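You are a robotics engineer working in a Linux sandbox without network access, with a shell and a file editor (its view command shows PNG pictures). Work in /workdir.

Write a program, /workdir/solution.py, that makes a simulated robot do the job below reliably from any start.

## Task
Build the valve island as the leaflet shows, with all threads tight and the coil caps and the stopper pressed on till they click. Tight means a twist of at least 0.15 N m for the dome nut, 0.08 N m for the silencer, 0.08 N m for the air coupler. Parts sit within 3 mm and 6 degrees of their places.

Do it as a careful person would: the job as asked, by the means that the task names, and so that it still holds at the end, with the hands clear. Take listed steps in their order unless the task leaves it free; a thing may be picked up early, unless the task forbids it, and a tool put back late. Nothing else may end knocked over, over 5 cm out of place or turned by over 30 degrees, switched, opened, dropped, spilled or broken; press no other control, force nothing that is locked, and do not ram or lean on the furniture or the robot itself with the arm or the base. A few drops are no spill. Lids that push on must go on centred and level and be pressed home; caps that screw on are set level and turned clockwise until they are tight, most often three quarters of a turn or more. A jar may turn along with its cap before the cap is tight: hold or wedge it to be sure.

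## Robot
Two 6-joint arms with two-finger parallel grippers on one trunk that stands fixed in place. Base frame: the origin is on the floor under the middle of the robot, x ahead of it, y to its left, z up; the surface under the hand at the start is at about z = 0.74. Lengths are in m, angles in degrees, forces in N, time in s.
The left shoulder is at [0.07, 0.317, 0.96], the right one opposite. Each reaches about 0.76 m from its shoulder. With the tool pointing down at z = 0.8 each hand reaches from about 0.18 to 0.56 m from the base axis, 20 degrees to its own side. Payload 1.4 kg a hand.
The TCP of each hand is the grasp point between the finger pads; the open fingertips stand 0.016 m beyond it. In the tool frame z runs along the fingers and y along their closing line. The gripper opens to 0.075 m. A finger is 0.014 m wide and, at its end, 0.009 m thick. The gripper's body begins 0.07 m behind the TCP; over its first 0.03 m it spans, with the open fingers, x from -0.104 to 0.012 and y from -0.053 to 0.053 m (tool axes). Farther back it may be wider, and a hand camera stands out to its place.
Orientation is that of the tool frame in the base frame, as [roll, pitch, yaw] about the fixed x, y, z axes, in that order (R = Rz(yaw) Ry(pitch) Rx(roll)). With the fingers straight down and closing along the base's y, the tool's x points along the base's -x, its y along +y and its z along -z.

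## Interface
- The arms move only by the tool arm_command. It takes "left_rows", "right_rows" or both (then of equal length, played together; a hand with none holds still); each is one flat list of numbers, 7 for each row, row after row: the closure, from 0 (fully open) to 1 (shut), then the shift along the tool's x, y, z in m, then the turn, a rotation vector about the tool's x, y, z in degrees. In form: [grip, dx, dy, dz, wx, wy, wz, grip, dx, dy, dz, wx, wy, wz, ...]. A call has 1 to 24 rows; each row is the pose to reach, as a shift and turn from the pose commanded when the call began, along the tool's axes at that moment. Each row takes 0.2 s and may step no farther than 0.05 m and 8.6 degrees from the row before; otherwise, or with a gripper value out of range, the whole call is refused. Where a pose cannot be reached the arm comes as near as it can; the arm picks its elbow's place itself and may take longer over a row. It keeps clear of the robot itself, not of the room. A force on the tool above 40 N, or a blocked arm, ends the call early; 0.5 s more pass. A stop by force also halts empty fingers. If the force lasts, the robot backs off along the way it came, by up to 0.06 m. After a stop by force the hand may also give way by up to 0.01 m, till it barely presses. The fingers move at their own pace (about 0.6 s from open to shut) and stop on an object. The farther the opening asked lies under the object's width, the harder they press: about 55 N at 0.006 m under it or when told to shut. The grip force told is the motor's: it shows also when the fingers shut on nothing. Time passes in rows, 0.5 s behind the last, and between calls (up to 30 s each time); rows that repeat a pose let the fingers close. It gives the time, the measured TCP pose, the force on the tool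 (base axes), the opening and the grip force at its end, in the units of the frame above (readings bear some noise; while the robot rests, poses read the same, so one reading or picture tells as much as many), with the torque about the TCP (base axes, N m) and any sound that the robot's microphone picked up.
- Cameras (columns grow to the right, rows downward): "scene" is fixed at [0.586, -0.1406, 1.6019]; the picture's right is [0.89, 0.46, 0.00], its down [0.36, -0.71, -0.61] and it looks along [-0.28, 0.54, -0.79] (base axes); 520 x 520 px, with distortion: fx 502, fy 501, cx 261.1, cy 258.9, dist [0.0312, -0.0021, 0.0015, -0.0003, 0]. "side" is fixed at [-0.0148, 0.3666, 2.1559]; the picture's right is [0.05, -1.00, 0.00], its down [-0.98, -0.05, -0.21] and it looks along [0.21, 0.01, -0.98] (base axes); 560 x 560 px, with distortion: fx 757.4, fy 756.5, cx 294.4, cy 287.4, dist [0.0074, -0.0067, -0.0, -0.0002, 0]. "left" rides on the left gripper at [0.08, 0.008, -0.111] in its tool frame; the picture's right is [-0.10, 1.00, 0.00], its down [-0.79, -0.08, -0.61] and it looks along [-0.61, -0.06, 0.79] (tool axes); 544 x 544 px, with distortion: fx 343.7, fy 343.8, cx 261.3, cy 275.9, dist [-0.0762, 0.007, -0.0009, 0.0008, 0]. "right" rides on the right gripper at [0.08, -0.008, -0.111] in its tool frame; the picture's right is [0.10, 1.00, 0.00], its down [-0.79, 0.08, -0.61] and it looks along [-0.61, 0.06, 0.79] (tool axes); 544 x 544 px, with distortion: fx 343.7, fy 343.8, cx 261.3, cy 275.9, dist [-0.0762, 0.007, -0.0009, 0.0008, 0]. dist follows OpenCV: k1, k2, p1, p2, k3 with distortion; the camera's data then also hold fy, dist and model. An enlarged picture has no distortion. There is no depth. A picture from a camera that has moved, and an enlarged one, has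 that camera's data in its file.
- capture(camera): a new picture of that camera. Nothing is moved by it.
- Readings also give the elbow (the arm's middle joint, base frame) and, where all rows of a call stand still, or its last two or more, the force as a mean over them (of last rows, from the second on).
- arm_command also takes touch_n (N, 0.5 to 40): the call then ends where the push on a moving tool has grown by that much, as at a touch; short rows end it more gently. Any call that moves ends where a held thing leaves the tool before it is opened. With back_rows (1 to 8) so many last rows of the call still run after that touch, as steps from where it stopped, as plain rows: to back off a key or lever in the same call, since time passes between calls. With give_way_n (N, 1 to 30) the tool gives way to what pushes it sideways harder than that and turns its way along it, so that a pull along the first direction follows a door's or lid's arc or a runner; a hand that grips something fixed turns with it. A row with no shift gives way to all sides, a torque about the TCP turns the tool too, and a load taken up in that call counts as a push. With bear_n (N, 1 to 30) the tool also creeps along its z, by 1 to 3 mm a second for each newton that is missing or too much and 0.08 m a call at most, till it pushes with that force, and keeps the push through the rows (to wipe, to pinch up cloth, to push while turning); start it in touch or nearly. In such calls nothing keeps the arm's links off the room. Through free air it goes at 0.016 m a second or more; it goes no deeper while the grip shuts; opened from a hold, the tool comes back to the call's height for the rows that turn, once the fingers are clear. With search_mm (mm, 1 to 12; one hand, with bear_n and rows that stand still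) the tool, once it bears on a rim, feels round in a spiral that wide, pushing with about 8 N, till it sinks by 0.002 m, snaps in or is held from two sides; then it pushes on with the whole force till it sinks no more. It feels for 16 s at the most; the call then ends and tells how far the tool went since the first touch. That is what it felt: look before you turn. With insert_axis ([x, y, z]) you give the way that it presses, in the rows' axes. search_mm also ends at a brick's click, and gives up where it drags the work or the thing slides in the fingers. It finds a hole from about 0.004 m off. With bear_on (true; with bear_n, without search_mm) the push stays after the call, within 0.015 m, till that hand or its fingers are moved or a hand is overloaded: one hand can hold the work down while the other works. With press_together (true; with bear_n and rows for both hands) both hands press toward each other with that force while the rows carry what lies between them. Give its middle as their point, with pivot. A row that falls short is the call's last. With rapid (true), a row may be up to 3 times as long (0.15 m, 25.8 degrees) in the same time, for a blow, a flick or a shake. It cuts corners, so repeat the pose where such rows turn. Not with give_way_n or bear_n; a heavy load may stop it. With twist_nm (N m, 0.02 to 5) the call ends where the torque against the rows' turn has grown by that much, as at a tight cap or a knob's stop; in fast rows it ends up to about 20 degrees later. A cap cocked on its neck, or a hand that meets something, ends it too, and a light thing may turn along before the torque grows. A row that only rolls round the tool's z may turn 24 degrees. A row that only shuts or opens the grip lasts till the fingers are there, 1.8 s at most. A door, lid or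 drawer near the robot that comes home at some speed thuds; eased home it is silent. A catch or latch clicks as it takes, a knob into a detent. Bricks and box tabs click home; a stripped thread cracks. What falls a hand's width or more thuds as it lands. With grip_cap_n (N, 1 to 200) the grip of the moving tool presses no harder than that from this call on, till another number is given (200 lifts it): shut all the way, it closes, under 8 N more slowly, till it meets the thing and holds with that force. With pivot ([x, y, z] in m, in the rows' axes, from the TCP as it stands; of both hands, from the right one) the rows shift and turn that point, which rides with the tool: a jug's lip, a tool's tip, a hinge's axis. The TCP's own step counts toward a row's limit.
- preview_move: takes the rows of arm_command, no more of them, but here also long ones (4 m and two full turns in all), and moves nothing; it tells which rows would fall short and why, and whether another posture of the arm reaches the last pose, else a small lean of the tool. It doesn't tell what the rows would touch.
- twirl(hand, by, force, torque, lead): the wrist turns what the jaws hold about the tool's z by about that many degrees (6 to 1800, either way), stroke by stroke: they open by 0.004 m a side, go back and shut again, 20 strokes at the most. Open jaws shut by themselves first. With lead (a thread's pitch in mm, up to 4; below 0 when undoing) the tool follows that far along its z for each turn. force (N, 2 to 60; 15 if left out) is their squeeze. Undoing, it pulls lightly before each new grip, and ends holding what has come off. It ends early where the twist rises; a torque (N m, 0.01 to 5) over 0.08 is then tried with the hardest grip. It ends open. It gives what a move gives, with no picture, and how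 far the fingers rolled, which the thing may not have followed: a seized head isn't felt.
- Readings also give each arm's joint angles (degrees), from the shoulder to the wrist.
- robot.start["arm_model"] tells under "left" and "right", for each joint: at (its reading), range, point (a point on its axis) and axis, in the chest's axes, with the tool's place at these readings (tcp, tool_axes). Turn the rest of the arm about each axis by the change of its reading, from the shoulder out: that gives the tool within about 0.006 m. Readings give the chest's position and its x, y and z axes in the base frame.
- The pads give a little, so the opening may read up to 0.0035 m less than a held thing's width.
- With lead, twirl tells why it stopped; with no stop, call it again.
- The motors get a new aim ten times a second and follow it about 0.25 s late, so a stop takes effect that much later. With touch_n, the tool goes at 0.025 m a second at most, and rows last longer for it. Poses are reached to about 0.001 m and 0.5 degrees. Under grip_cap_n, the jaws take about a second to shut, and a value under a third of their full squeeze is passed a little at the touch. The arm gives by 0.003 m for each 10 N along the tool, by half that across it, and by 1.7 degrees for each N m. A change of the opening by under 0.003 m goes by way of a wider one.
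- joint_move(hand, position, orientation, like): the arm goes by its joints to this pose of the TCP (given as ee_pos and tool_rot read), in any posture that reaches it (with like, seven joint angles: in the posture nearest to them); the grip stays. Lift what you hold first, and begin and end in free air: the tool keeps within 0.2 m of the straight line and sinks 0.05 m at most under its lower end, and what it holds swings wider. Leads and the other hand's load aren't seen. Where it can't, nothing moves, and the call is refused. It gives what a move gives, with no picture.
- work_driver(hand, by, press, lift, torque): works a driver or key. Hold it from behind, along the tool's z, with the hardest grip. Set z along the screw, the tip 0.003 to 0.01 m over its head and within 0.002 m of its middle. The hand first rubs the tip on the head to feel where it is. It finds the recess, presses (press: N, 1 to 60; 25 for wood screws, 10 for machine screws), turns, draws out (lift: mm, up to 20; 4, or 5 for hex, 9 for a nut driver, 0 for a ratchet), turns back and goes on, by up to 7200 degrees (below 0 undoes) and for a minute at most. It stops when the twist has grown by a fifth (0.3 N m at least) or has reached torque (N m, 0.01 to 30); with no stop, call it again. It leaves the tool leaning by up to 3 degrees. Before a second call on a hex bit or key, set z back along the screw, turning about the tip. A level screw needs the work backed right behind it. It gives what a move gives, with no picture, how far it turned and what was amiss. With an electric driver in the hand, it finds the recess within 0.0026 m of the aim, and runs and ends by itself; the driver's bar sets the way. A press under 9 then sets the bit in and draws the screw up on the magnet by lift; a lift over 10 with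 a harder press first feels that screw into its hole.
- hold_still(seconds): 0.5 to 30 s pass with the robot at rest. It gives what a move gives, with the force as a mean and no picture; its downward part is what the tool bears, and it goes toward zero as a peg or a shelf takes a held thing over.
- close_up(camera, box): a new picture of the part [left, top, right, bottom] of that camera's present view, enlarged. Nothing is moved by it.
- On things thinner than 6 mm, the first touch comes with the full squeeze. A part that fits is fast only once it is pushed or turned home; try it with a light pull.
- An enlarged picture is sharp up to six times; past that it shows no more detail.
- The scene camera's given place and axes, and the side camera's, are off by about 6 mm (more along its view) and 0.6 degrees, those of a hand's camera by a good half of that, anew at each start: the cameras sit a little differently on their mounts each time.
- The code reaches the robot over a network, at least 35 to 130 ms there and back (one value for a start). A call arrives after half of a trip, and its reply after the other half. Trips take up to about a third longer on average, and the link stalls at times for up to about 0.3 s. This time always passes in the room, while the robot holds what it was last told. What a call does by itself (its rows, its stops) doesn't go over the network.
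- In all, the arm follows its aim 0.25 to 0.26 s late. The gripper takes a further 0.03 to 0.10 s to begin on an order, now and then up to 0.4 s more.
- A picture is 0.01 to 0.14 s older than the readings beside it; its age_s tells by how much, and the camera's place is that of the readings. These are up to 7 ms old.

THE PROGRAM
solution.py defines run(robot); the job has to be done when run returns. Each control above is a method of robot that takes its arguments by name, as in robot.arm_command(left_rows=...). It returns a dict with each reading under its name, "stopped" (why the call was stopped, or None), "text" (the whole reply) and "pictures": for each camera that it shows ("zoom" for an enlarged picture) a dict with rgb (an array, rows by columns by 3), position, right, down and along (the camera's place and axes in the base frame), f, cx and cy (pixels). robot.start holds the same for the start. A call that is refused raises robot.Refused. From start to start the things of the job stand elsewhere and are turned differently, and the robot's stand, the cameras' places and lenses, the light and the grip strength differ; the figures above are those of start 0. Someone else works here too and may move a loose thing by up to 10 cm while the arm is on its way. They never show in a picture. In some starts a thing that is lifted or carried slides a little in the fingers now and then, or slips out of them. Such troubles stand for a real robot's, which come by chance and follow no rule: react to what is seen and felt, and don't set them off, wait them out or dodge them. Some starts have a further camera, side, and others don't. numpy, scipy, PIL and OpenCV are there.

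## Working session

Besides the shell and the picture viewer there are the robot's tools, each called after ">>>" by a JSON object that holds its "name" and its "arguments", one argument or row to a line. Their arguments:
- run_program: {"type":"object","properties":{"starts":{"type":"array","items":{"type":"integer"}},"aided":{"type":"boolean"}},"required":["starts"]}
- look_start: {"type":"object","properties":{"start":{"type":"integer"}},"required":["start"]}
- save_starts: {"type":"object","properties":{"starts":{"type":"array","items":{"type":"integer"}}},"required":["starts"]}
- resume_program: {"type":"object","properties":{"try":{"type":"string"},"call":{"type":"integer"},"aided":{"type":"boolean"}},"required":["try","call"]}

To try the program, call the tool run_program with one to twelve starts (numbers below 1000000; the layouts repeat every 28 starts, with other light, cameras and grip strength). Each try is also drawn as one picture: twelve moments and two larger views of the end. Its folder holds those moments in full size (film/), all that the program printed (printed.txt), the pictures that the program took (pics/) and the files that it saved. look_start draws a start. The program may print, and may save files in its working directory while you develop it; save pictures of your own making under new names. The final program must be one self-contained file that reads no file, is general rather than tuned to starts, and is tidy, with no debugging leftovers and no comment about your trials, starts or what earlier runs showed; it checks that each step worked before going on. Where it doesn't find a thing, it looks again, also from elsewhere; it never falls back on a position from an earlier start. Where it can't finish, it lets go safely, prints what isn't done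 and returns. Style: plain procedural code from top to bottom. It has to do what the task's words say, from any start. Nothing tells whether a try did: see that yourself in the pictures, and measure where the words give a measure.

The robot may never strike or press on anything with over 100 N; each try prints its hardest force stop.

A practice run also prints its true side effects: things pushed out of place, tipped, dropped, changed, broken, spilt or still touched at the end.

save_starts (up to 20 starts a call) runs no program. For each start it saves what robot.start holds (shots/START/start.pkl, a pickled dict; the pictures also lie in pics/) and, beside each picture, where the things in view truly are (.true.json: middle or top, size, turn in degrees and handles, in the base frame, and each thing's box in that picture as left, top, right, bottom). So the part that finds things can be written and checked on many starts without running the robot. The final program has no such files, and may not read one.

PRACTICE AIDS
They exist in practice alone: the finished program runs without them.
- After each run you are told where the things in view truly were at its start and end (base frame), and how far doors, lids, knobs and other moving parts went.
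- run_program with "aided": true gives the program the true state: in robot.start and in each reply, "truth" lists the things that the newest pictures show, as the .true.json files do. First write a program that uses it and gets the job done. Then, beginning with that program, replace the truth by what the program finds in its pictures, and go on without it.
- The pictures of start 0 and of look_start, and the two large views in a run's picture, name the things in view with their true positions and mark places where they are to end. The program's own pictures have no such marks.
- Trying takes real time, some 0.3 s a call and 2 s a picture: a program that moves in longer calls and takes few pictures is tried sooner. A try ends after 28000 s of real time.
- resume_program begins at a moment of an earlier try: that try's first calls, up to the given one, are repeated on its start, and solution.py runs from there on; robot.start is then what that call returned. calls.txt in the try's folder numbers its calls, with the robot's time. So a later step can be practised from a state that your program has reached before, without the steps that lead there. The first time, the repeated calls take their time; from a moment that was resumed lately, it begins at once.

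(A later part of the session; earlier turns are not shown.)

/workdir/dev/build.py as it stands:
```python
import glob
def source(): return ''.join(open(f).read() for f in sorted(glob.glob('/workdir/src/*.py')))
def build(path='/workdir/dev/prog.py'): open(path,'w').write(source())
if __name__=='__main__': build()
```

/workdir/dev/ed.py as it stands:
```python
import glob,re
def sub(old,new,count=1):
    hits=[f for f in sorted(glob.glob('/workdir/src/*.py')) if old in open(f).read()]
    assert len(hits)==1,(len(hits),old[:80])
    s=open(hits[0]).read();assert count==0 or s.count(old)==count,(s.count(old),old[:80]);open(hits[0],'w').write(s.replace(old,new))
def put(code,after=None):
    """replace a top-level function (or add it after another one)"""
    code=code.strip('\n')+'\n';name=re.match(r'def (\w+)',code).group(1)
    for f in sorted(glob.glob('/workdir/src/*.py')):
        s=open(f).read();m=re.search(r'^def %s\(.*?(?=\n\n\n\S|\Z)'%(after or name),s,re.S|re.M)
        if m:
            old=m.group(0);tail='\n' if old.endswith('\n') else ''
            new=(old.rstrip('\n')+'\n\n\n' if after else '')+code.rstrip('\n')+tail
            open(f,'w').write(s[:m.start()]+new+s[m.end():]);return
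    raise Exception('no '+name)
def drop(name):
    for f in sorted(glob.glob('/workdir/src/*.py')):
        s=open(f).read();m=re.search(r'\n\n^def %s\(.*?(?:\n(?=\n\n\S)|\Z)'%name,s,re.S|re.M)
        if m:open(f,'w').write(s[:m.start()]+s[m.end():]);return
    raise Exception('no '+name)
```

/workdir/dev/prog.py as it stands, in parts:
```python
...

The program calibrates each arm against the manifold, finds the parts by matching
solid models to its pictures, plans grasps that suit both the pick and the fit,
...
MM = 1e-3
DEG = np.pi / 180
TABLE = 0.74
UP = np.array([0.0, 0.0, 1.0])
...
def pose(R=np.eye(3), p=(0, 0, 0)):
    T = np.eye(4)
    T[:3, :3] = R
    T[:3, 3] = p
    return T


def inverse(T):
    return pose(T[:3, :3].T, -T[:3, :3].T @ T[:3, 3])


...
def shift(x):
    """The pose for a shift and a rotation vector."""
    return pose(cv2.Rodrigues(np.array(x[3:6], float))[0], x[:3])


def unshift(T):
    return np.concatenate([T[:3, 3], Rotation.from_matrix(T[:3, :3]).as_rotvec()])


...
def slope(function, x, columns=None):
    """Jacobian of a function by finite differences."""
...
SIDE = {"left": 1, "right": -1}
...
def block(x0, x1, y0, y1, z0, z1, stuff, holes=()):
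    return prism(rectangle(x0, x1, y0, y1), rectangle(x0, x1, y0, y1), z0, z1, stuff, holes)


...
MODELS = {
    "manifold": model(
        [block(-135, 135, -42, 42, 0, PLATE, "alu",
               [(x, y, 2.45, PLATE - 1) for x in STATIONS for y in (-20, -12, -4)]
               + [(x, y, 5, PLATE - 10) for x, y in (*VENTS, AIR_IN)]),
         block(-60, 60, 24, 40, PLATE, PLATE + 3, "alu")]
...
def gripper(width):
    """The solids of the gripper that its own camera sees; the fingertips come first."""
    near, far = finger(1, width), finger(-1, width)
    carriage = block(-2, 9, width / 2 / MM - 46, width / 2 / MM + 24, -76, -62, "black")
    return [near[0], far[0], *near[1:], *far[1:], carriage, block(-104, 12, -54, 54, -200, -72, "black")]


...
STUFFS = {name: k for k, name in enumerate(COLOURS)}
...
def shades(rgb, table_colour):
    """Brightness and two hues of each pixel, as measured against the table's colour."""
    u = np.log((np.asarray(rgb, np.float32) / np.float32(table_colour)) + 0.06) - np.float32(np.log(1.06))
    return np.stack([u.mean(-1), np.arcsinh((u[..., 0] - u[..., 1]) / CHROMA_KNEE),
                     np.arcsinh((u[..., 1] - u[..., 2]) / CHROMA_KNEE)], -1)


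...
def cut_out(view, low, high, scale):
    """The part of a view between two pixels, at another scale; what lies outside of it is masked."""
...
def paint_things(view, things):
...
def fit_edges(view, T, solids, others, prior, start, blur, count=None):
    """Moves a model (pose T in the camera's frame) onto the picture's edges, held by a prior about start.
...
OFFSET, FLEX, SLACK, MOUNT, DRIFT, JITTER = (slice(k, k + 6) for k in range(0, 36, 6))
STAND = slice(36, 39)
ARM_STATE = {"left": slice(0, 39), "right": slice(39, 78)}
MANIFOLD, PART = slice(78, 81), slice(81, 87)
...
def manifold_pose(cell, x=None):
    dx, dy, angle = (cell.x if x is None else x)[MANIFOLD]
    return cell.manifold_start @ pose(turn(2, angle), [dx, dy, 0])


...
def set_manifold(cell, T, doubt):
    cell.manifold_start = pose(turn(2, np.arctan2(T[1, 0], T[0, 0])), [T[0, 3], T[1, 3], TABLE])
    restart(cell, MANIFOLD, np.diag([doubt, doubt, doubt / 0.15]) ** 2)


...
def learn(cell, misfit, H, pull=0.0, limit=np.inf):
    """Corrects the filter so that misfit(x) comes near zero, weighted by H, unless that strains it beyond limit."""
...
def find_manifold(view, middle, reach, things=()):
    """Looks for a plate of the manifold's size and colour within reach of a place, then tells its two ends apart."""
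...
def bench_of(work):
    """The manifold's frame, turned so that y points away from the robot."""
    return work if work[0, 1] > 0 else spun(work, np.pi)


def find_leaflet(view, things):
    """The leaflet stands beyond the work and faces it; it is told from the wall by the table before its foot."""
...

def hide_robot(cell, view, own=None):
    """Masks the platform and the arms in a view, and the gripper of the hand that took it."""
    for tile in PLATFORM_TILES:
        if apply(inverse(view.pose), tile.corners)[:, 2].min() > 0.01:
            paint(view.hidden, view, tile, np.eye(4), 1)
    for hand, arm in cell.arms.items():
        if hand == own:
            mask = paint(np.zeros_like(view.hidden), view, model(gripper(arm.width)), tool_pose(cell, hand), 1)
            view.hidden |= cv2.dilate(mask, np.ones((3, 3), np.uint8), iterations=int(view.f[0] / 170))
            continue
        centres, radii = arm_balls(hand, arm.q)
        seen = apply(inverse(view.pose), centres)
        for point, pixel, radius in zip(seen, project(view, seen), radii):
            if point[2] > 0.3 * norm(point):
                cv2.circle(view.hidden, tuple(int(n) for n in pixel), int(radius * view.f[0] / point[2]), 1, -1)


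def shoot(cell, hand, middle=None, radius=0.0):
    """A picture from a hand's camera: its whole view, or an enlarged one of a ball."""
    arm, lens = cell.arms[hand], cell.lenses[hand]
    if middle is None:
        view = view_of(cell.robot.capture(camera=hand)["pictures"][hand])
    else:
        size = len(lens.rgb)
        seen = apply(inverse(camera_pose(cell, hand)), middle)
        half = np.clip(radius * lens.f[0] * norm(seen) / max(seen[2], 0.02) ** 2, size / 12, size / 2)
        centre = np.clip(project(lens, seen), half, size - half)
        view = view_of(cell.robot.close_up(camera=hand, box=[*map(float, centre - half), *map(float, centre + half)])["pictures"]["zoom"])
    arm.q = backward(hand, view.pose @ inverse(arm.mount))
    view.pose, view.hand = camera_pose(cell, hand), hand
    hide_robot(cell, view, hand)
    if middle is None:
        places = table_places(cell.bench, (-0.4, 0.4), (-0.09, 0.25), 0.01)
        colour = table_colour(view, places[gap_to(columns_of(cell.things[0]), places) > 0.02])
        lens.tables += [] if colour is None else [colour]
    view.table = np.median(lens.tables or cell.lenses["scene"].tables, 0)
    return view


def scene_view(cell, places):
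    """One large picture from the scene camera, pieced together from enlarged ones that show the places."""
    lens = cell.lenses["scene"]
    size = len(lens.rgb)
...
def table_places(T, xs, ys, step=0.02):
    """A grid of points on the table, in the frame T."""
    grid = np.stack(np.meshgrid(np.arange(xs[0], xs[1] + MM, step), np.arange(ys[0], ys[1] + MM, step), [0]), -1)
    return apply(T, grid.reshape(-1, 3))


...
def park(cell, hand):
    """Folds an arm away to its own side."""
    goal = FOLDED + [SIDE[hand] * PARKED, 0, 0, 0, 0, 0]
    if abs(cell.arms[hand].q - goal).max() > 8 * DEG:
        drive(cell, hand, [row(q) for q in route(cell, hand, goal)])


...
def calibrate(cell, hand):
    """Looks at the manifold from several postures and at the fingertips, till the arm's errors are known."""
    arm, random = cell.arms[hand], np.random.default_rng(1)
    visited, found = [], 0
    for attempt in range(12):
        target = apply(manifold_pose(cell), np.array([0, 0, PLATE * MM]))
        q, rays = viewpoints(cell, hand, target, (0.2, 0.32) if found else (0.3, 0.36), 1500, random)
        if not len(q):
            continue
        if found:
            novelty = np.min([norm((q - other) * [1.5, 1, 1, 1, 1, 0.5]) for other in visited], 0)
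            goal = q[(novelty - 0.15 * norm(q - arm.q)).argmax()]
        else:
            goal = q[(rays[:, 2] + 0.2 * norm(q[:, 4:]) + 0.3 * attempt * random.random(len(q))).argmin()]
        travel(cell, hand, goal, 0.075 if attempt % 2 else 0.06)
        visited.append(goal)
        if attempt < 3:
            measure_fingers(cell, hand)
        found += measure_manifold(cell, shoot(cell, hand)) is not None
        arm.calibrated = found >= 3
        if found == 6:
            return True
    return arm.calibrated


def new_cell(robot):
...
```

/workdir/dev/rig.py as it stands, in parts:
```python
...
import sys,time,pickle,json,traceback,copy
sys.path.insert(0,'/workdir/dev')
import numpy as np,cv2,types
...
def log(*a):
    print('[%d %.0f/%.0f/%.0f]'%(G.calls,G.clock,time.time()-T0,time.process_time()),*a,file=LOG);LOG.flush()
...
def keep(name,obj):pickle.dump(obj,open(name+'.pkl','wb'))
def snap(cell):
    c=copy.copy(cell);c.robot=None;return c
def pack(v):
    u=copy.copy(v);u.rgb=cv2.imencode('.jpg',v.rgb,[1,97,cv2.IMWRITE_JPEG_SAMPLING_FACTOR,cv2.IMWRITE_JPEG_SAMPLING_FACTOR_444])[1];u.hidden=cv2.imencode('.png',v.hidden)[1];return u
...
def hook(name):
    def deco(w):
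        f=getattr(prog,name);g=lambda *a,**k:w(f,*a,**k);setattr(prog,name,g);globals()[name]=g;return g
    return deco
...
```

View /workdir/pics/s.png

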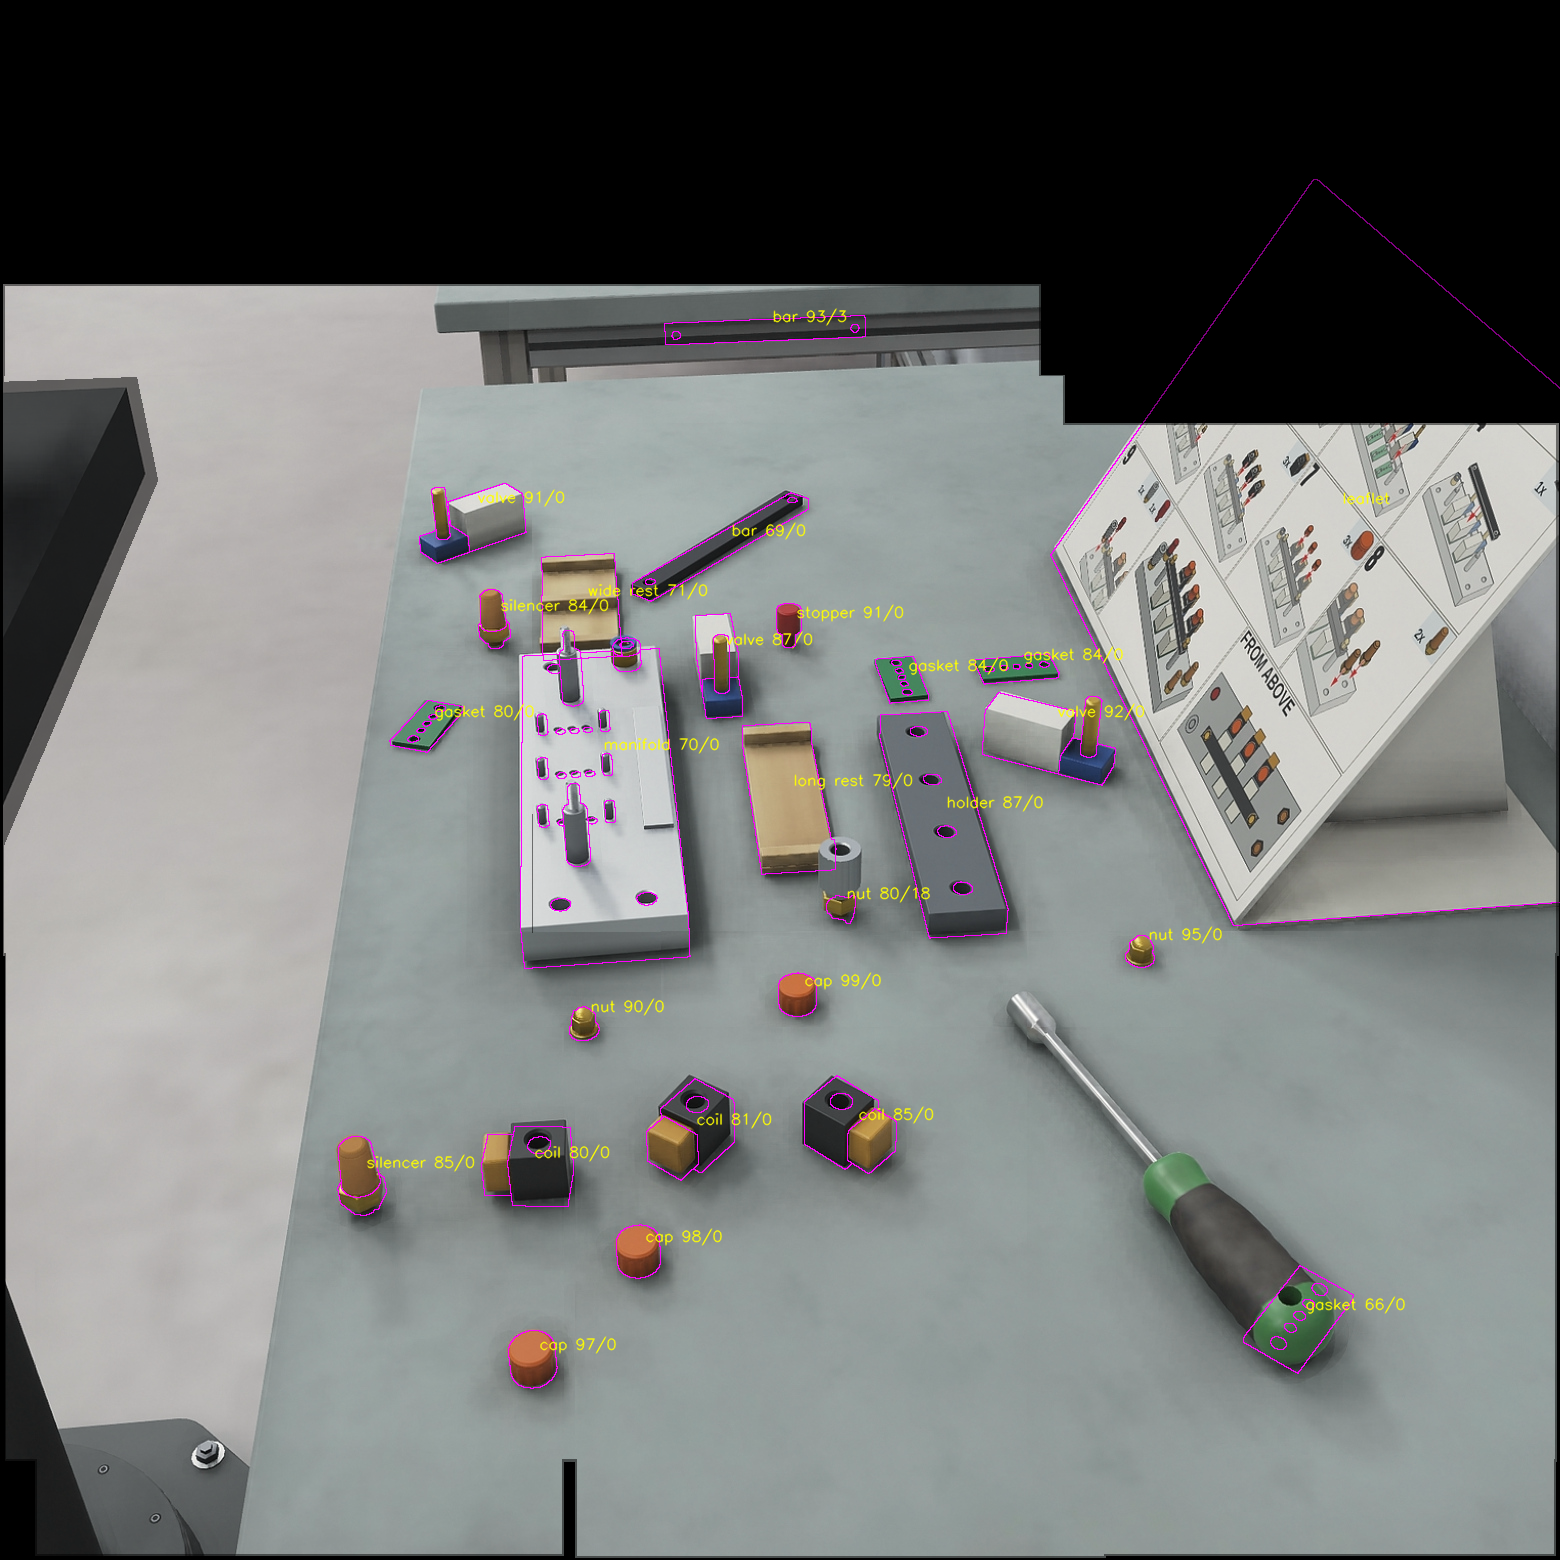

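```bash
cd /workdir; cat > /tmp/e.py <<'E'
import sys;sys.path.insert(0,'/workdir/dev')
from ed import *
sub('block(-2, 9, width / 2 / MM - 46, width / 2 / MM + 24, -76, -62, "black")','block(-2, 9, -width / 2 / MM - 24, width / 2 / MM + 24, -76, -62, "black")')
put('''
def allow_for_exposure(view, things):
    """Scales a view's table colour to the brightness of the table and the plate in it."""
    small = cut_out(view, np.zeros(2), np.array(view.hidden.shape, float), 0.2)
    known, shade = paint_things(small, things), shades(small.rgb, view.table)
    plate = known == STUFFS["alu"]
    grey = (small.hidden == 0) & (abs(shade[..., 1:]) < 0.7).all(-1) & ((known == 0) | plate) & (shade[..., 0] > -0.7)
    if grey.sum() > 500:
        view.table = view.table * np.exp(np.percentile((shade[..., 0] - 0.25 * plate)[grey], 65))
''',after='hide_robot')
sub('''        lens.tables += [] if colour is None else [colour]
    view.table = np.median(lens.tables or cell.lenses["scene"].tables, 0)
''','''        lens.tables += [] if colour is None else [colour]
    colours = np.array(lens.tables or cell.lenses["scene"].tables)
    view.table = np.median(colours / colours.mean(1)[:, None], 0) * np.median(colours.mean(1))
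    if middle is None and colour is not None:
        view.table *= np.clip(colour.mean() / view.table.mean(), 0.7, 1.4)
    else:
        allow_for_exposure(view, cell.things)
''')
put('''
def register_scene(cell, view, found):
    """Corrects the scene camera's pose, so that the manifold found in its view lies where the hands saw it."""
    T = inverse(view.pose) @ found
    A = slope(lambda x: unshift(inverse(T) @ shift(x) @ T), np.zeros(6)) * np.repeat([5 * MM, 0.45 * DEG], 3)
    doubt = A @ A.T + np.diag([0.01, 0.01, 1e-4, 1e-4, 1e-4, 0.03]) ** 2
    fit = fit_edges(view, T, MODELS["manifold"].solids, [], np.linalg.inv(doubt), T, 3)
    view.pose = cell.lenses["scene"].pose = manifold_pose(cell) @ inverse(T if fit is None or fit.quality < 0.5 else fit.pose)
''',after='calibrate')
put('''
def get_bearings(cell):
    """Finds the manifold and the leaflet, calibrates both arms and the scene camera, and gives the scene's view."""
    for hand in SIDE:
        park(cell, hand)
    view = scene_view(cell, table_places(pose(p=TABLE * UP), (0.12, 0.9), (-0.75, 0.9)))
    work = find_manifold(view, np.array([0.4, 0.1, TABLE]), 0.45)
    found = work.pose
    cell.things, cell.bench = [work], bench_of(found)
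    leaflet = find_leaflet(view, cell.things)
    cell.things.append(leaflet)
    set_manifold(cell, found, 7 * MM)
    for hand in sorted(SIDE, key=lambda hand: SIDE[hand] * found[1, 3]):
        calibrate(cell, hand)
    learn(cell, lambda x, now=cell.x[MANIFOLD].copy(): x[MANIFOLD] - now, np.eye(3) / (0.05 * MM) ** 2)
    register_scene(cell, view, found)
    cell.bench, leaflet.pose = bench_of(work.pose), work.pose @ inverse(found) @ leaflet.pose
    return view
''',after='register_scene')
sub('for attempt in range(12):','for attempt in range(9):')
E
python /tmp/e.py
cat > dev/exp5.py <<'E'
from rig import *
@hook('scene_view')
def _(f,*a):
    v=f(*a);keep('scene0',pack(v));return v
@guarded
def run(robot):
    cell=new_cell(robot)
    v=get_bearings(cell);keep('scene',pack(v))
    for h in SIDE:
        x=cell.x[ARM_STATE[h]];log('cal',h,cell.arms[h].calibrated,'off',x[OFFSET]/DEG,'flex',x[FLEX]/DEG,'mount',x[MOUNT][:3]/MM,x[MOUNT][3:]/DEG,'slack',x[SLACK]/DEG,x[STAND]/MM)
    keep('end',snap(cell))
E
```

```text
(no output)
```

>>> {"name": "run_program", "arguments": {
  "starts": [0,1,2,4,5,8,10,12,17,18,21,27]
}}

```text
start 0: the program ran to its end; ended at 36 s after 26 calls; force stops 0; side effects: none; picture: runs/011_start0/film.png
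truly, at the start (base frame, m): valve manifold middle [0.27, 0.422, 0.776], turned -91.0 degrees; valve gasket middle [0.175, 0.49, 0.741], turned 51.0 degrees; air valve middle [0.455, 0.534, 0.764], turned 159.0 degrees; solenoid coil middle [0.199, 0.153, 0.753], turned 94.0 degrees; valve gasket middle [0.187, 0.718, 0.741], turned -87.0 degrees; air valve middle [0.412, 0.711, 0.764], turned -5.0 degrees; solenoid coil middle [0.229, -0.02, 0.753], turned 179.0 degrees; valve gasket middle [0.447, 0.442, 0.757], turned -69.0 degrees; air valve middle [0.168, 0.634, 0.764], turned -135.0 degrees; solenoid coil middle [0.314, 0.01, 0.753], turned -123.0 degrees; clamp bar middle [0.373, 0.415, 0.758], turned -91.0 degrees; coil cap middle [0.435, 0.236, 0.747], turned -56.0 degrees; coil cap middle [0.305, 0.073, 0.747], turned 100.0 degrees; coil cap middle [0.335, 0.122, 0.747], turned -54.0 degrees; dome nut middle [0.387, 0.211, 0.746], turned 150.0 degrees; silencer middle [0.496, 0.613, 0.759], turned 55.0 degrees
truly, at the end (base frame, m): valve manifold middle [0.27, 0.422, 0.776], turned -91.0 degrees; valve gasket middle [0.175, 0.49, 0.741], turned 51.0 degrees; air valve middle [0.455, 0.534, 0.764], turned 159.0 degrees; solenoid coil middle [0.199, 0.153, 0.753], turned 94.0 degrees; valve gasket middle [0.187, 0.718, 0.741], turned -87.0 degrees; air valve middle [0.412, 0.711, 0.764], turned -5.0 degrees; solenoid coil middle [0.229, -0.02, 0.753], turned 179.0 degrees; valve gasket middle [0.447, 0.442, 0.757], turned -69.0 degrees; air valve middle [0.168, 0.634, 0.764], turned -135.0 degrees; solenoid coil middle [0.314, 0.01, 0.753], turned -123.0 degrees; clamp bar middle [0.373, 0.415, 0.758], turned -91.0 degrees; coil cap middle [0.435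, 0.236, 0.747], turned -56.0 degrees; coil cap middle [0.305, 0.073, 0.747], turned 100.0 degrees; coil cap middle [0.335, 0.122, 0.747], turned -54.0 degrees; dome nut middle [0.387, 0.211, 0.746], turned 150.0 degrees; dome nut middle [0.165, 0.326, 0.746], turned -38.0 degrees

start 1: the program ran to its end; ended at 84 s after 56 calls; force stops 0; side effects: none; picture: runs/011_start1/film.png
truly, at the start (base frame, m): valve manifold middle [0.463, -0.036, 0.776], turned -96.0 degrees; valve gasket middle [0.493, 0.27, 0.741], turned -92.0 degrees; air valve middle [0.38, 0.202, 0.764], turned 52.0 degrees; solenoid coil middle [0.397, -0.227, 0.753], turned 6.0 degrees; valve gasket middle [0.452, 0.368, 0.741], turned -45.0 degrees; air valve middle [0.571, 0.083, 0.764], turned 125.0 degrees; solenoid coil middle [0.61, -0.443, 0.753], turned -176.0 degrees; valve gasket middle [0.687, 0.209, 0.741], turned 58.0 degrees; air valve middle [0.567, 0.183, 0.764], turned 44.0 degrees; solenoid coil middle [0.572, -0.156, 0.753], turned -115.0 degrees; clamp bar middle [0.552, -0.296, 0.744], turned 57.0 degrees; coil cap middle [0.444, -0.339, 0.747], turned -103.0 degrees; coil cap middle [0.453, -0.262, 0.747], turned 71.0 degrees; coil cap middle [0.547, -0.22, 0.747], turned 31.0 degrees; dome nut middle [0.706, 0.123, 0.746], turned 134.0 degrees; dome nut middle [0.349, -0.059, 0.746], turned 23.0 degrees
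truly, at the end (base frame, m): valve manifold middle [0.463, -0.036, 0.776], turned -96.0 degrees; valve gasket middle [0.493, 0.27, 0.741], turned -92.0 degrees; air valve middle [0.38, 0.202, 0.764], turned 52.0 degrees; solenoid coil middle [0.397, -0.227, 0.753], turned 6.0 degrees; valve gasket middle [0.452, 0.368, 0.741], turned -45.0 degrees; air valve middle [0.571, 0.083, 0.764], turned 125.0 degrees; solenoid coil middle [0.61, -0.443, 0.753], turned -176.0 degrees; valve gasket middle [0.687, 0.209, 0.741], turned 58.0 degrees; air valve middle [0.567, 0.183, 0.764], turned 44.0 degrees; solenoid coil middle [0.572, -0.156, 0.753], turned -115.0 degrees; clamp bar middle [0.552, -0.296, 0.744], turned 57.0 degrees; coil cap middle [0.444, -0.339, 0.747], turned -103.0 degrees; coil cap middle [0.453, -0.262, 0.747], turned 71.0 degrees; coil cap middle [0.547, -0.22, 0.747], turned 31.0 degrees; dome nut middle [0.706, 0.123, 0.746], turned 134.0 degrees; dome nut middle [0.349, -0.059, 0.746], turned 23.0 degrees

start 2: the program ran to its end; ended at 71 s after 45 calls; force stops 0; side effects: none; picture: runs/011_start2/film.png
truly, at the start (base frame, m): valve manifold middle [0.249, 0.293, 0.776], turned -92.0 degrees; valve gasket middle [0.267, 0.54, 0.747], turned -85.0 degrees; air valve middle [0.301, 0.686, 0.764], turned -64.0 degrees; solenoid coil middle [0.242, 0.089, 0.753], turned 2.0 degrees; valve gasket middle [0.504, 0.646, 0.741], turned 41.0 degrees; air valve middle [0.483, 0.429, 0.764], turned 120.0 degrees; solenoid coil middle [0.234, 0.01, 0.753], turned 82.0 degrees; valve gasket middle [0.164, 0.339, 0.741], turned 173.0 degrees; air valve middle [0.36, 0.44, 0.764], turned 115.0 degrees; solenoid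 coil middle [0.178, 0.085, 0.753], turned -35.0 degrees; clamp bar middle [0.389, 0.15, 0.744], turned 104.0 degrees; coil cap middle [0.268, -0.067, 0.747], turned 4.0 degrees; coil cap middle [0.387, 0.087, 0.747], turned -32.0 degrees; coil cap middle [0.213, -0.068, 0.747], turned 132.0 degrees; dome nut middle [0.444, 0.151, 0.746], turned 160.0 degrees; dome nut middle [0.52, 0.264, 0.746], turned 19.0 degrees
truly, at the end (base frame, m): valve manifold middle [0.249, 0.293, 0.776], turned -92.0 degrees; valve gasket middle [0.267, 0.54, 0.747], turned -85.0 degrees; air valve middle [0.301, 0.686, 0.764], turned -64.0 degrees; solenoid coil middle [0.242, 0.089, 0.753], turned 2.0 degrees; valve gasket middle [0.504, 0.646, 0.741], turned 41.0 degrees; air valve middle [0.483, 0.429, 0.764], turned 120.0 degrees; solenoid coil middle [0.234, 0.01, 0.753], turned 82.0 degrees; valve gasket middle [0.164, 0.339, 0.741], turned 173.0 degrees; air valve middle [0.36, 0.44, 0.764], turned 115.0 degrees; solenoid coil middle [0.178, 0.085, 0.753], turned -35.0 degrees; clamp bar middle [0.389, 0.15, 0.744], turned 104.0 degrees; coil cap middle [0.268, -0.067, 0.747], turned 4.0 degrees; coil cap middle [0.387, 0.087, 0.747], turned -32.0 degrees; coil cap middle [0.213, -0.068, 0.747], turned 132.0 degrees; dome nut middle [0.444, 0.151, 0.746], turned 160.0 degrees; dome nut middle [0.52, 0.264, 0.746], turned 19.0 degrees

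start 4: the program ran to its end; ended at 9 s after 11 calls; force stops 0; side effects: none; picture: runs/011_start4/film.png
truly, at the start (base frame, m): valve manifold middle [0.467, -0.05, 0.776], turned 81.0 degrees; valve gasket middle [0.673, 0.072, 0.741], turned 74.0 degrees; air valve middle [0.59, 0.192, 0.764], turned -137.0 degrees; solenoid coil middle [0.534, -0.428, 0.753], turned -17.0 degrees; valve gasket middle [0.392, 0.276, 0.741], turned 51.0 degrees; air valve middle [0.721, 0.154, 0.764], turned 38.0 degrees; solenoid coil middle [0.383, -0.364, 0.753], turned 169.0 degrees; valve gasket middle [0.489, 0.191, 0.754], turned 151.0 degrees; air valve middle [0.383, 0.188, 0.764], turned -94.0 degrees; solenoid coil middle [0.441, -0.24, 0.753], turned 41.0 degrees; clamp bar middle [0.573, -0.016, 0.758], turned -88.0 degrees; coil cap middle [0.579, -0.251, 0.747], turned -91.0 degrees; coil cap middle [0.739, -0.158, 0.747], turned 114.0 degrees; coil cap middle [0.358, -0.123, 0.747], turned -110.0 degrees; dome nut middle [0.537, -0.363, 0.746], turned 135.0 degrees; dome nut middle [0.367, -0.026, 0.746], turned -17.0 degrees
truly, at the end (base frame, m): valve manifold middle [0.467, -0.05, 0.776], turned 81.0 degrees; valve gasket middle [0.673, 0.072, 0.741], turned 74.0 degrees; air valve middle [0.59, 0.192, 0.764], turned -137.0 degrees; solenoid coil middle [0.534, -0.428, 0.753], turned -17.0 degrees; valve gasket middle [0.392, 0.276, 0.741], turned 51.0 degrees; air valve middle [0.721, 0.154, 0.764], turned 38.0 degrees; solenoid coil middle [0.383, -0.364, 0.753], turned 169.0 degrees; valve gasket middle [0.489, 0.191, 0.754], turned 151.0 degrees; air valve middle [0.383, 0.188, 0.764], turned -94.0 degrees;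 solenoid coil middle [0.441, -0.24, 0.753], turned 41.0 degrees; clamp bar middle [0.573, -0.016, 0.758], turned -88.0 degrees; coil cap middle [0.579, -0.251, 0.747], turned -91.0 degrees; coil cap middle [0.739, -0.158, 0.747], turned 114.0 degrees; coil cap middle [0.358, -0.123, 0.747], turned -110.0 degrees; dome nut middle [0.537, -0.363, 0.746], turned 135.0 degrees; dome nut middle [0.367, -0.026, 0.746], turned -17.0 degrees
Traceback (most recent call last):
  File "/workdir/dev/rig.py", line 63, in run
    try:f(Proxy(robot))
        ~^^^^^^^^^^^^^^
  File "/workdir/dev/exp5.py", line 8, in run
    v=get_bearings(cell);keep('scene',pack(v))
  File "/workdir/runs/011_start4/prog_used.py", line 1533, in get_bearings
    found = work.pose
            ^^^^^^^^^
AttributeError: 'NoneType' object has no attribute 'pose'

start 5: the program ran to its end; ended at 79 s after 51 calls; force stops 0; side effects: none; picture: runs/011_start5/film.png
truly, at the start (base frame, m): valve manifold middle [0.428, 0.067, 0.776], turned -135.0 degrees; valve gasket middle [0.415, 0.181, 0.741], turned -68.0 degrees; air valve middle [0.718, 0.366, 0.764], turned 152.0 degrees; solenoid coil middle [0.406, -0.099, 0.753], turned -47.0 degrees; valve gasket middle [0.629, 0.369, 0.741], turned -42.0 degrees; air valve middle [0.7, 0.217, 0.764], turned -59.0 degrees; solenoid coil middle [0.321, -0.228, 0.753], turned -122.0 degrees; valve gasket middle [0.325, 0.087, 0.741], turned -111.0 degrees; air valve middle [0.558, 0.29, 0.764], turned -74.0 degrees; solenoid coil middle [0.169, -0.196, 0.753], turned -122.0 degrees; clamp bar middle [0.517, -0.133, 0.76], turned 135.0 degrees; coil cap middle [0.395, 0.158, 0.748], turned -73.0 degrees; coil cap middle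 [0.438, -0.03, 0.747], turned -116.0 degrees; coil cap middle [0.287, 0.045, 0.747], turned 46.0 degrees; dome nut middle [0.339, -0.124, 0.746], turned 12.0 degrees; dome nut middle [0.572, -0.188, 0.746], turned 122.0 degrees
truly, at the end (base frame, m): valve manifold middle [0.428, 0.067, 0.776], turned -135.0 degrees; valve gasket middle [0.415, 0.181, 0.741], turned -68.0 degrees; air valve middle [0.718, 0.366, 0.764], turned 152.0 degrees; solenoid coil middle [0.406, -0.099, 0.753], turned -47.0 degrees; valve gasket middle [0.629, 0.369, 0.741], turned -42.0 degrees; air valve middle [0.7, 0.217, 0.764], turned -59.0 degrees; solenoid coil middle [0.321, -0.228, 0.753], turned -122.0 degrees; valve gasket middle [0.325, 0.087, 0.741], turned -111.0 degrees; air valve middle [0.558, 0.29, 0.764], turned -74.0 degrees; solenoid coil middle [0.169, -0.196, 0.753], turned -122.0 degrees; clamp bar middle [0.517, -0.133, 0.76], turned 135.0 degrees; coil cap middle [0.395, 0.158, 0.748], turned -73.0 degrees; coil cap middle [0.438, -0.03, 0.747], turned -116.0 degrees; coil cap middle [0.287, 0.045, 0.747], turned 46.0 degrees; dome nut middle [0.339, -0.124, 0.746], turned 12.0 degrees; dome nut middle [0.572, -0.188, 0.746], turned 122.0 degrees

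start 8: the program ran to its end; ended at 9 s after 11 calls; force stops 0; side effects: none; picture: runs/011_start8/film.png
truly, at the start (base frame, m): valve manifold middle [0.405, -0.2, 0.776], turned -90.0 degrees; valve gasket middle [0.333, 0.03, 0.741], turned 147.0 degrees; air valve middle [0.51, 0.136, 0.764], turned 145.0 degrees; solenoid coil middle [0.465, -0.488, 0.753], turned -29.0 degrees; valve gasket middle [0.427, 0.166, 0.741], turned 78.0 degrees; air valve middle [0.514, -0.049, 0.764], turned -39.0 degrees; solenoid coil middle [0.467, -0.578, 0.753], turned -132.0 degrees; valve gasket middle [0.504, 0.053, 0.741], turned 10.0 degrees; air valve middle [0.645, 0.1, 0.764], turned 22.0 degrees; solenoid coil middle [0.438, -0.403, 0.753], turned -165.0 degrees; clamp bar middle [0.536, -0.269, 0.754], turned 10.0 degrees; coil cap middle [0.364, -0.365, 0.747], turned 143.0 degrees; coil cap middle [0.539, -0.306, 0.749], turned -169.0 degrees; coil cap middle [0.328, -0.547, 0.747], turned 32.0 degrees; dome nut middle [0.328, -0.474, 0.746], turned 138.0 degrees; dome nut middle [0.317, -0.193, 0.746], turned -90.0 degrees
truly, at the end (base frame, m): valve manifold middle [0.405, -0.2, 0.776], turned -90.0 degrees; valve gasket middle [0.333, 0.03, 0.741], turned 147.0 degrees; air valve middle [0.51, 0.136, 0.764], turned 145.0 degrees; solenoid coil middle [0.465, -0.488, 0.753], turned -29.0 degrees; valve gasket middle [0.427, 0.166, 0.741], turned 78.0 degrees; air valve middle [0.514, -0.049, 0.764], turned -39.0 degrees; solenoid coil middle [0.467, -0.578, 0.753], turned -132.0 degrees; valve gasket middle [0.504, 0.053, 0.741], turned 10.0 degrees; air valve middle [0.645, 0.1, 0.764], turned 22.0 degrees; solenoid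 coil middle [0.438, -0.403, 0.753], turned -165.0 degrees; clamp bar middle [0.536, -0.269, 0.754], turned 10.0 degrees; coil cap middle [0.364, -0.365, 0.747], turned 143.0 degrees; coil cap middle [0.539, -0.306, 0.749], turned -169.0 degrees; coil cap middle [0.328, -0.547, 0.747], turned 32.0 degrees; dome nut middle [0.328, -0.474, 0.746], turned 138.0 degrees; dome nut middle [0.317, -0.193, 0.746], turned -90.0 degrees
Traceback (most recent call last):
  File "/workdir/dev/rig.py", line 63, in run
    try:f(Proxy(robot))
        ~^^^^^^^^^^^^^^
  File "/workdir/dev/exp5.py", line 8, in run
    v=get_bearings(cell);keep('scene',pack(v))
  File "/workdir/runs/011_start8/prog_used.py", line 1533, in get_bearings
    found = work.pose
            ^^^^^^^^^
AttributeError: 'NoneType' object has no attribute 'pose'

start 10: the program ran to its end; ended at 32 s after 32 calls; force stops 0; side effects: wall front is still touched; picture: runs/011_start10/film.png
truly, at the start (base frame, m): valve manifold middle [0.4, -0.066, 0.776], turned -47.0 degrees; valve gasket middle [0.173, 0.045, 0.741], turned 177.0 degrees; air valve middle [0.524, 0.251, 0.764], turned -88.0 degrees; solenoid coil middle [0.524, -0.216, 0.753], turned 70.0 degrees; valve gasket middle [0.435, 0.281, 0.741], turned -26.0 degrees; air valve middle [0.345, 0.293, 0.764], turned -57.0 degrees; solenoid coil middle [0.608, -0.361, 0.753], turned -174.0 degrees; valve gasket middle [0.212, 0.048, 0.741], turned 131.0 degrees; air valve middle [0.359, 0.155, 0.764], turned 81.0 degrees; solenoid coil middle [0.407, -0.191, 0.753], turned 56.0 degrees; clamp bar middle [0.668, -0.133, 0.744], turned -56.0 degrees; coil cap middle [0.658, -0.232, 0.747], turned -45.0 degrees; coil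 cap middle [0.691, -0.136, 0.749], turned -51.0 degrees; coil cap middle [0.481, -0.253, 0.747], turned -53.0 degrees; dome nut middle [0.332, -0.107, 0.746], turned -50.0 degrees; dome nut middle [0.523, 0.17, 0.746], turned 142.0 degrees
truly, at the end (base frame, m): valve manifold middle [0.4, -0.066, 0.776], turned -47.0 degrees; valve gasket middle [0.173, 0.045, 0.741], turned 177.0 degrees; air valve middle [0.524, 0.251, 0.764], turned -88.0 degrees; solenoid coil middle [0.524, -0.216, 0.753], turned 70.0 degrees; valve gasket middle [0.435, 0.281, 0.741], turned -26.0 degrees; air valve middle [0.345, 0.293, 0.764], turned -57.0 degrees; solenoid coil middle [0.608, -0.361, 0.753], turned -174.0 degrees; valve gasket middle [0.212, 0.048, 0.741], turned 131.0 degrees; air valve middle [0.359, 0.155, 0.764], turned 81.0 degrees; solenoid coil middle [0.407, -0.191, 0.753], turned 56.0 degrees; clamp bar middle [0.668, -0.133, 0.744], turned -56.0 degrees; coil cap middle [0.658, -0.232, 0.747], turned -45.0 degrees; coil cap middle [0.691, -0.136, 0.749], turned -51.0 degrees; coil cap middle [0.481, -0.253, 0.747], turned -53.0 degrees; dome nut middle [0.332, -0.107, 0.746], turned -50.0 degrees; dome nut middle [0.523, 0.17, 0.746], turned 142.0 degrees

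start 12: the program ran to its end; ended at 8 s after 11 calls; force stops 0; side effects: none; picture: runs/011_start12/film.png
truly, at the start (base frame, m): valve manifold middle [0.305, -0.2, 0.776], turned -90.0 degrees; valve gasket middle [0.429, 0.12, 0.741], turned -148.0 degrees; air valve middle [0.374, 0.235, 0.764], turned -156.0 degrees; solenoid coil middle [0.266, -0.398, 0.753], turned -94.0 degrees; valve gasket middle [0.589, -0.117, 0.741], turned 73.0 degrees; air valve middle [0.272, 0.181, 0.764], turned 8.0 degrees; solenoid coil middle [0.6, -0.415, 0.753], turned -96.0 degrees; valve gasket middle [0.206, -0.198, 0.741], turned 102.0 degrees; air valve middle [0.504, -0.025, 0.764], turned 101.0 degrees; solenoid coil middle [0.219, -0.27, 0.753], turned 58.0 degrees; clamp bar middle [0.429, -0.158, 0.757], turned 82.0 degrees; coil cap middle [0.384, -0.103, 0.747], turned 173.0 degrees; coil cap middle [0.508, -0.344, 0.747], turned -6.0 degrees; coil cap middle [0.228, -0.485, 0.747], turned -17.0 degrees; dome nut middle [0.292, -0.476, 0.746], turned 2.0 degrees; dome nut middle [0.471, -0.347, 0.746], turned 166.0 degrees
truly, at the end (base frame, m): valve manifold middle [0.305, -0.2, 0.776], turned -90.0 degrees; valve gasket middle [0.429, 0.12, 0.741], turned -148.0 degrees; air valve middle [0.374, 0.235, 0.764], turned -156.0 degrees; solenoid coil middle [0.266, -0.398, 0.753], turned -94.0 degrees; valve gasket middle [0.589, -0.117, 0.741], turned 73.0 degrees; air valve middle [0.272, 0.181, 0.764], turned 8.0 degrees; solenoid coil middle [0.6, -0.415, 0.753], turned -96.0 degrees; valve gasket middle [0.206, -0.198, 0.741], turned 102.0 degrees; air valve middle [0.504, -0.025, 0.764], turned 101.0 degrees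; solenoid coil middle [0.219, -0.27, 0.753], turned 58.0 degrees; clamp bar middle [0.429, -0.158, 0.757], turned 82.0 degrees; coil cap middle [0.384, -0.103, 0.747], turned 173.0 degrees; coil cap middle [0.508, -0.344, 0.747], turned -6.0 degrees; coil cap middle [0.228, -0.485, 0.747], turned -17.0 degrees; dome nut middle [0.292, -0.476, 0.746], turned 2.0 degrees; dome nut middle [0.471, -0.347, 0.746], turned 166.0 degrees

start 17: the program ran to its end; ended at 71 s after 46 calls; force stops 0; side effects: none; picture: runs/011_start17/film.png
truly, at the start (base frame, m): valve manifold middle [0.428, 0.074, 0.776], turned -45.0 degrees; valve gasket middle [0.247, 0.206, 0.75], turned 147.0 degrees; air valve middle [0.307, 0.34, 0.764], turned -122.0 degrees; solenoid coil middle [0.405, -0.014, 0.753], turned -165.0 degrees; valve gasket middle [0.301, 0.08, 0.75], turned 58.0 degrees; air valve middle [0.415, 0.45, 0.764], turned -8.0 degrees; solenoid coil middle [0.563, -0.114, 0.753], turned -126.0 degrees; valve gasket middle [0.478, 0.384, 0.741], turned -68.0 degrees; air valve middle [0.545, 0.338, 0.764], turned -139.0 degrees; solenoid coil middle [0.583, 0.067, 0.753], turned 90.0 degrees; clamp bar middle [0.464, 0.26, 0.754], turned 99.0 degrees; coil cap middle [0.316, 0.068, 0.747], turned 149.0 degrees; coil cap middle [0.728, 0.189, 0.747], turned -101.0 degrees; coil cap middle [0.623, -0.035, 0.747], turned 93.0 degrees; dome nut middle [0.652, -0.196, 0.746], turned 36.0 degrees; dome nut middle [0.336, 0.224, 0.746], turned 108.0 degrees
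truly, at the end (base frame, m): valve manifold middle [0.428, 0.074, 0.776], turned -45.0 degrees; valve gasket middle [0.247, 0.206, 0.75], turned 147.0 degrees; air valve middle [0.307, 0.34, 0.764], turned -122.0 degrees; solenoid coil middle [0.405, -0.014, 0.753], turned -165.0 degrees; valve gasket middle [0.301, 0.08, 0.75], turned 58.0 degrees; air valve middle [0.415, 0.45, 0.764], turned -8.0 degrees; solenoid coil middle [0.563, -0.114, 0.753], turned -126.0 degrees; valve gasket middle [0.478, 0.384, 0.741], turned -68.0 degrees; air valve middle [0.545, 0.338, 0.764], turned -139.0 degrees; solenoid coil middle [0.583, 0.067, 0.753], turned 90.0 degrees; clamp bar middle [0.464, 0.26, 0.754], turned 99.0 degrees; coil cap middle [0.316, 0.068, 0.747], turned 149.0 degrees; coil cap middle [0.728, 0.189, 0.747], turned -101.0 degrees; coil cap middle [0.623, -0.035, 0.747], turned 93.0 degrees; dome nut middle [0.652, -0.196, 0.746], turned 36.0 degrees; dome nut middle [0.336, 0.224, 0.746], turned 108.0 degrees

start 18: the program ran to its end; ended at 10 s after 11 calls; force stops 0; side effects: none; picture: runs/011_start18/film.png
truly, at the start (base frame, m): valve manifold middle [0.322, 0.408, 0.776], turned -90.0 degrees; valve gasket middle [0.238, 0.728, 0.741], turned 150.0 degrees; air valve middle [0.226, 0.507, 0.764], turned 174.0 degrees; solenoid coil middle [0.237, 0.013, 0.753], turned -4.0 degrees; valve gasket middle [0.639, 0.59, 0.741], turned 158.0 degrees; air valve middle [0.4, 0.704, 0.764], turned -118.0 degrees; solenoid coil middle [0.505, 0.143, 0.753], turned -53.0 degrees; valve gasket middle [0.229, 0.615, 0.741], turned -71.0 degrees; air valve middle [0.506, 0.582, 0.764], turned 116.0 degrees; solenoid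 coil middle [0.32, 0.032, 0.753], turned 169.0 degrees; clamp bar middle [0.435, 0.39, 0.755], turned -104.0 degrees; coil cap middle [0.205, 0.181, 0.747], turned -4.0 degrees; coil cap middle [0.427, 0.143, 0.747], turned -51.0 degrees; coil cap middle [0.322, 0.217, 0.747], turned 177.0 degrees; dome nut middle [0.477, 0.518, 0.746], turned -20.0 degrees; dome nut middle [0.247, 0.243, 0.746], turned 37.0 degrees
truly, at the end (base frame, m): valve manifold middle [0.322, 0.408, 0.776], turned -90.0 degrees; valve gasket middle [0.238, 0.728, 0.741], turned 150.0 degrees; air valve middle [0.226, 0.507, 0.764], turned 174.0 degrees; solenoid coil middle [0.237, 0.013, 0.753], turned -4.0 degrees; valve gasket middle [0.639, 0.59, 0.741], turned 158.0 degrees; air valve middle [0.4, 0.704, 0.764], turned -118.0 degrees; solenoid coil middle [0.505, 0.143, 0.753], turned -53.0 degrees; valve gasket middle [0.229, 0.615, 0.741], turned -71.0 degrees; air valve middle [0.506, 0.582, 0.764], turned 116.0 degrees; solenoid coil middle [0.32, 0.032, 0.753], turned 169.0 degrees; clamp bar middle [0.435, 0.39, 0.755], turned -104.0 degrees; coil cap middle [0.205, 0.181, 0.747], turned -4.0 degrees; coil cap middle [0.427, 0.143, 0.747], turned -51.0 degrees; coil cap middle [0.322, 0.217, 0.747], turned 177.0 degrees; dome nut middle [0.477, 0.518, 0.746], turned -20.0 degrees; dome nut middle [0.247, 0.243, 0.746], turned 37.0 degrees

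start 21: the program ran to its end; ended at 74 s after 47 calls; force stops 0; side effects: none; picture: runs/011_start21/film.png
truly, at the start (base frame, m): valve manifold middle [0.407, -0.182, 0.776], turned -88.0 degrees; valve gasket middle [0.619, -0.017, 0.741], turned 170.0 degrees; air valve middle [0.325, -0.124, 0.764], turned -169.0 degrees; solenoid coil middle [0.421, -0.408, 0.753], turned -53.0 degrees; valve gasket middle [0.31, 0.063, 0.741], turned 163.0 degrees; air valve middle [0.708, -0.124, 0.764], turned 167.0 degrees; solenoid coil middle [0.588, -0.548, 0.753], turned -178.0 degrees; valve gasket middle [0.642, -0.226, 0.741], turned 52.0 degrees; air valve middle [0.565, 0.198, 0.764], turned 102.0 degrees; solenoid coil middle [0.537, -0.53, 0.753], turned -85.0 degrees; clamp bar middle [0.468, -0.156, 0.748], turned -89.0 degrees; coil cap middle [0.341, -0.613, 0.747], turned 18.0 degrees; coil cap middle [0.499, -0.358, 0.747], turned -174.0 degrees; coil cap middle [0.597, -0.438, 0.747], turned -116.0 degrees; dome nut middle [0.68, -0.315, 0.746], turned 88.0 degrees; dome nut middle [0.482, -0.273, 0.746], turned -13.0 degrees
truly, at the end (base frame, m): valve manifold middle [0.407, -0.182, 0.776], turned -88.0 degrees; valve gasket middle [0.619, -0.017, 0.741], turned 170.0 degrees; air valve middle [0.325, -0.124, 0.764], turned -169.0 degrees; solenoid coil middle [0.421, -0.408, 0.753], turned -53.0 degrees; valve gasket middle [0.31, 0.063, 0.741], turned 163.0 degrees; air valve middle [0.708, -0.124, 0.764], turned 167.0 degrees; solenoid coil middle [0.588, -0.548, 0.753], turned -178.0 degrees; valve gasket middle [0.642, -0.226, 0.741], turned 52.0 degrees; air valve middle [0.565, 0.198, 0.764], turned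 102.0 degrees; solenoid coil middle [0.537, -0.53, 0.753], turned -85.0 degrees; clamp bar middle [0.468, -0.156, 0.748], turned -89.0 degrees; coil cap middle [0.341, -0.613, 0.747], turned 18.0 degrees; coil cap middle [0.499, -0.358, 0.747], turned -174.0 degrees; coil cap middle [0.597, -0.438, 0.747], turned -116.0 degrees; dome nut middle [0.68, -0.315, 0.746], turned 88.0 degrees; dome nut middle [0.482, -0.273, 0.746], turned -13.0 degrees

start 27: the program ran to its end; ended at 36 s after 25 calls; force stops 0; side effects: none; picture: runs/011_start27/film.png
truly, at the start (base frame, m): valve manifold middle [0.355, 0.4, 0.776], turned -90.0 degrees; valve gasket middle [0.44, 0.758, 0.741], turned -45.0 degrees; air valve middle [0.276, 0.616, 0.764], turned -47.0 degrees; solenoid coil middle [0.276, 0.22, 0.753], turned 77.0 degrees; valve gasket middle [0.528, 0.571, 0.741], turned 85.0 degrees; air valve middle [0.314, 0.82, 0.764], turned 42.0 degrees; solenoid coil middle [0.476, 0.024, 0.753], turned 86.0 degrees; valve gasket middle [0.606, 0.688, 0.741], turned -167.0 degrees; air valve middle [0.464, 0.524, 0.764], turned -90.0 degrees; solenoid coil middle [0.267, 0.069, 0.753], turned -169.0 degrees; clamp bar middle [0.406, 0.69, 0.753], turned 180.0 degrees; coil cap middle [0.368, 0.09, 0.747], turned 22.0 degrees; coil cap middle [0.263, 0.173, 0.747], turned 10.0 degrees; coil cap middle [0.444, 0.314, 0.747], turned -2.0 degrees; dome nut middle [0.419, 0.641, 0.746], turned -54.0 degrees; dome nut middle [0.456, 0.199, 0.746], turned 134.0 degrees
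truly, at the end (base frame, m): valve manifold middle [0.355, 0.4, 0.776], turned -90.0 degrees; valve gasket middle [0.44, 0.758, 0.741], turned -45.0 degrees; air valve middle [0.276, 0.616, 0.764], turned -47.0 degrees; solenoid coil middle [0.276, 0.22, 0.753], turned 77.0 degrees; valve gasket middle [0.528, 0.571, 0.741], turned 85.0 degrees; air valve middle [0.314, 0.82, 0.764], turned 42.0 degrees; solenoid coil middle [0.476, 0.024, 0.753], turned 86.0 degrees; valve gasket middle [0.606, 0.688, 0.741], turned -167.0 degrees; air valve middle [0.464, 0.524, 0.764], turned -90.0 degrees; solenoid coil middle [0.267, 0.069, 0.753], turned -169.0 degrees; clamp bar middle [0.406, 0.69, 0.753], turned 180.0 degrees; coil cap middle [0.368, 0.09, 0.747], turned 22.0 degrees; coil cap middle [0.263, 0.173, 0.747], turned 10.0 degrees; coil cap middle [0.444, 0.314, 0.747], turned -2.0 degrees; dome nut middle [0.419, 0.641, 0.746], turned -54.0 degrees; dome nut middle [0.456, 0.199, 0.746], turned 134.0 degrees
```

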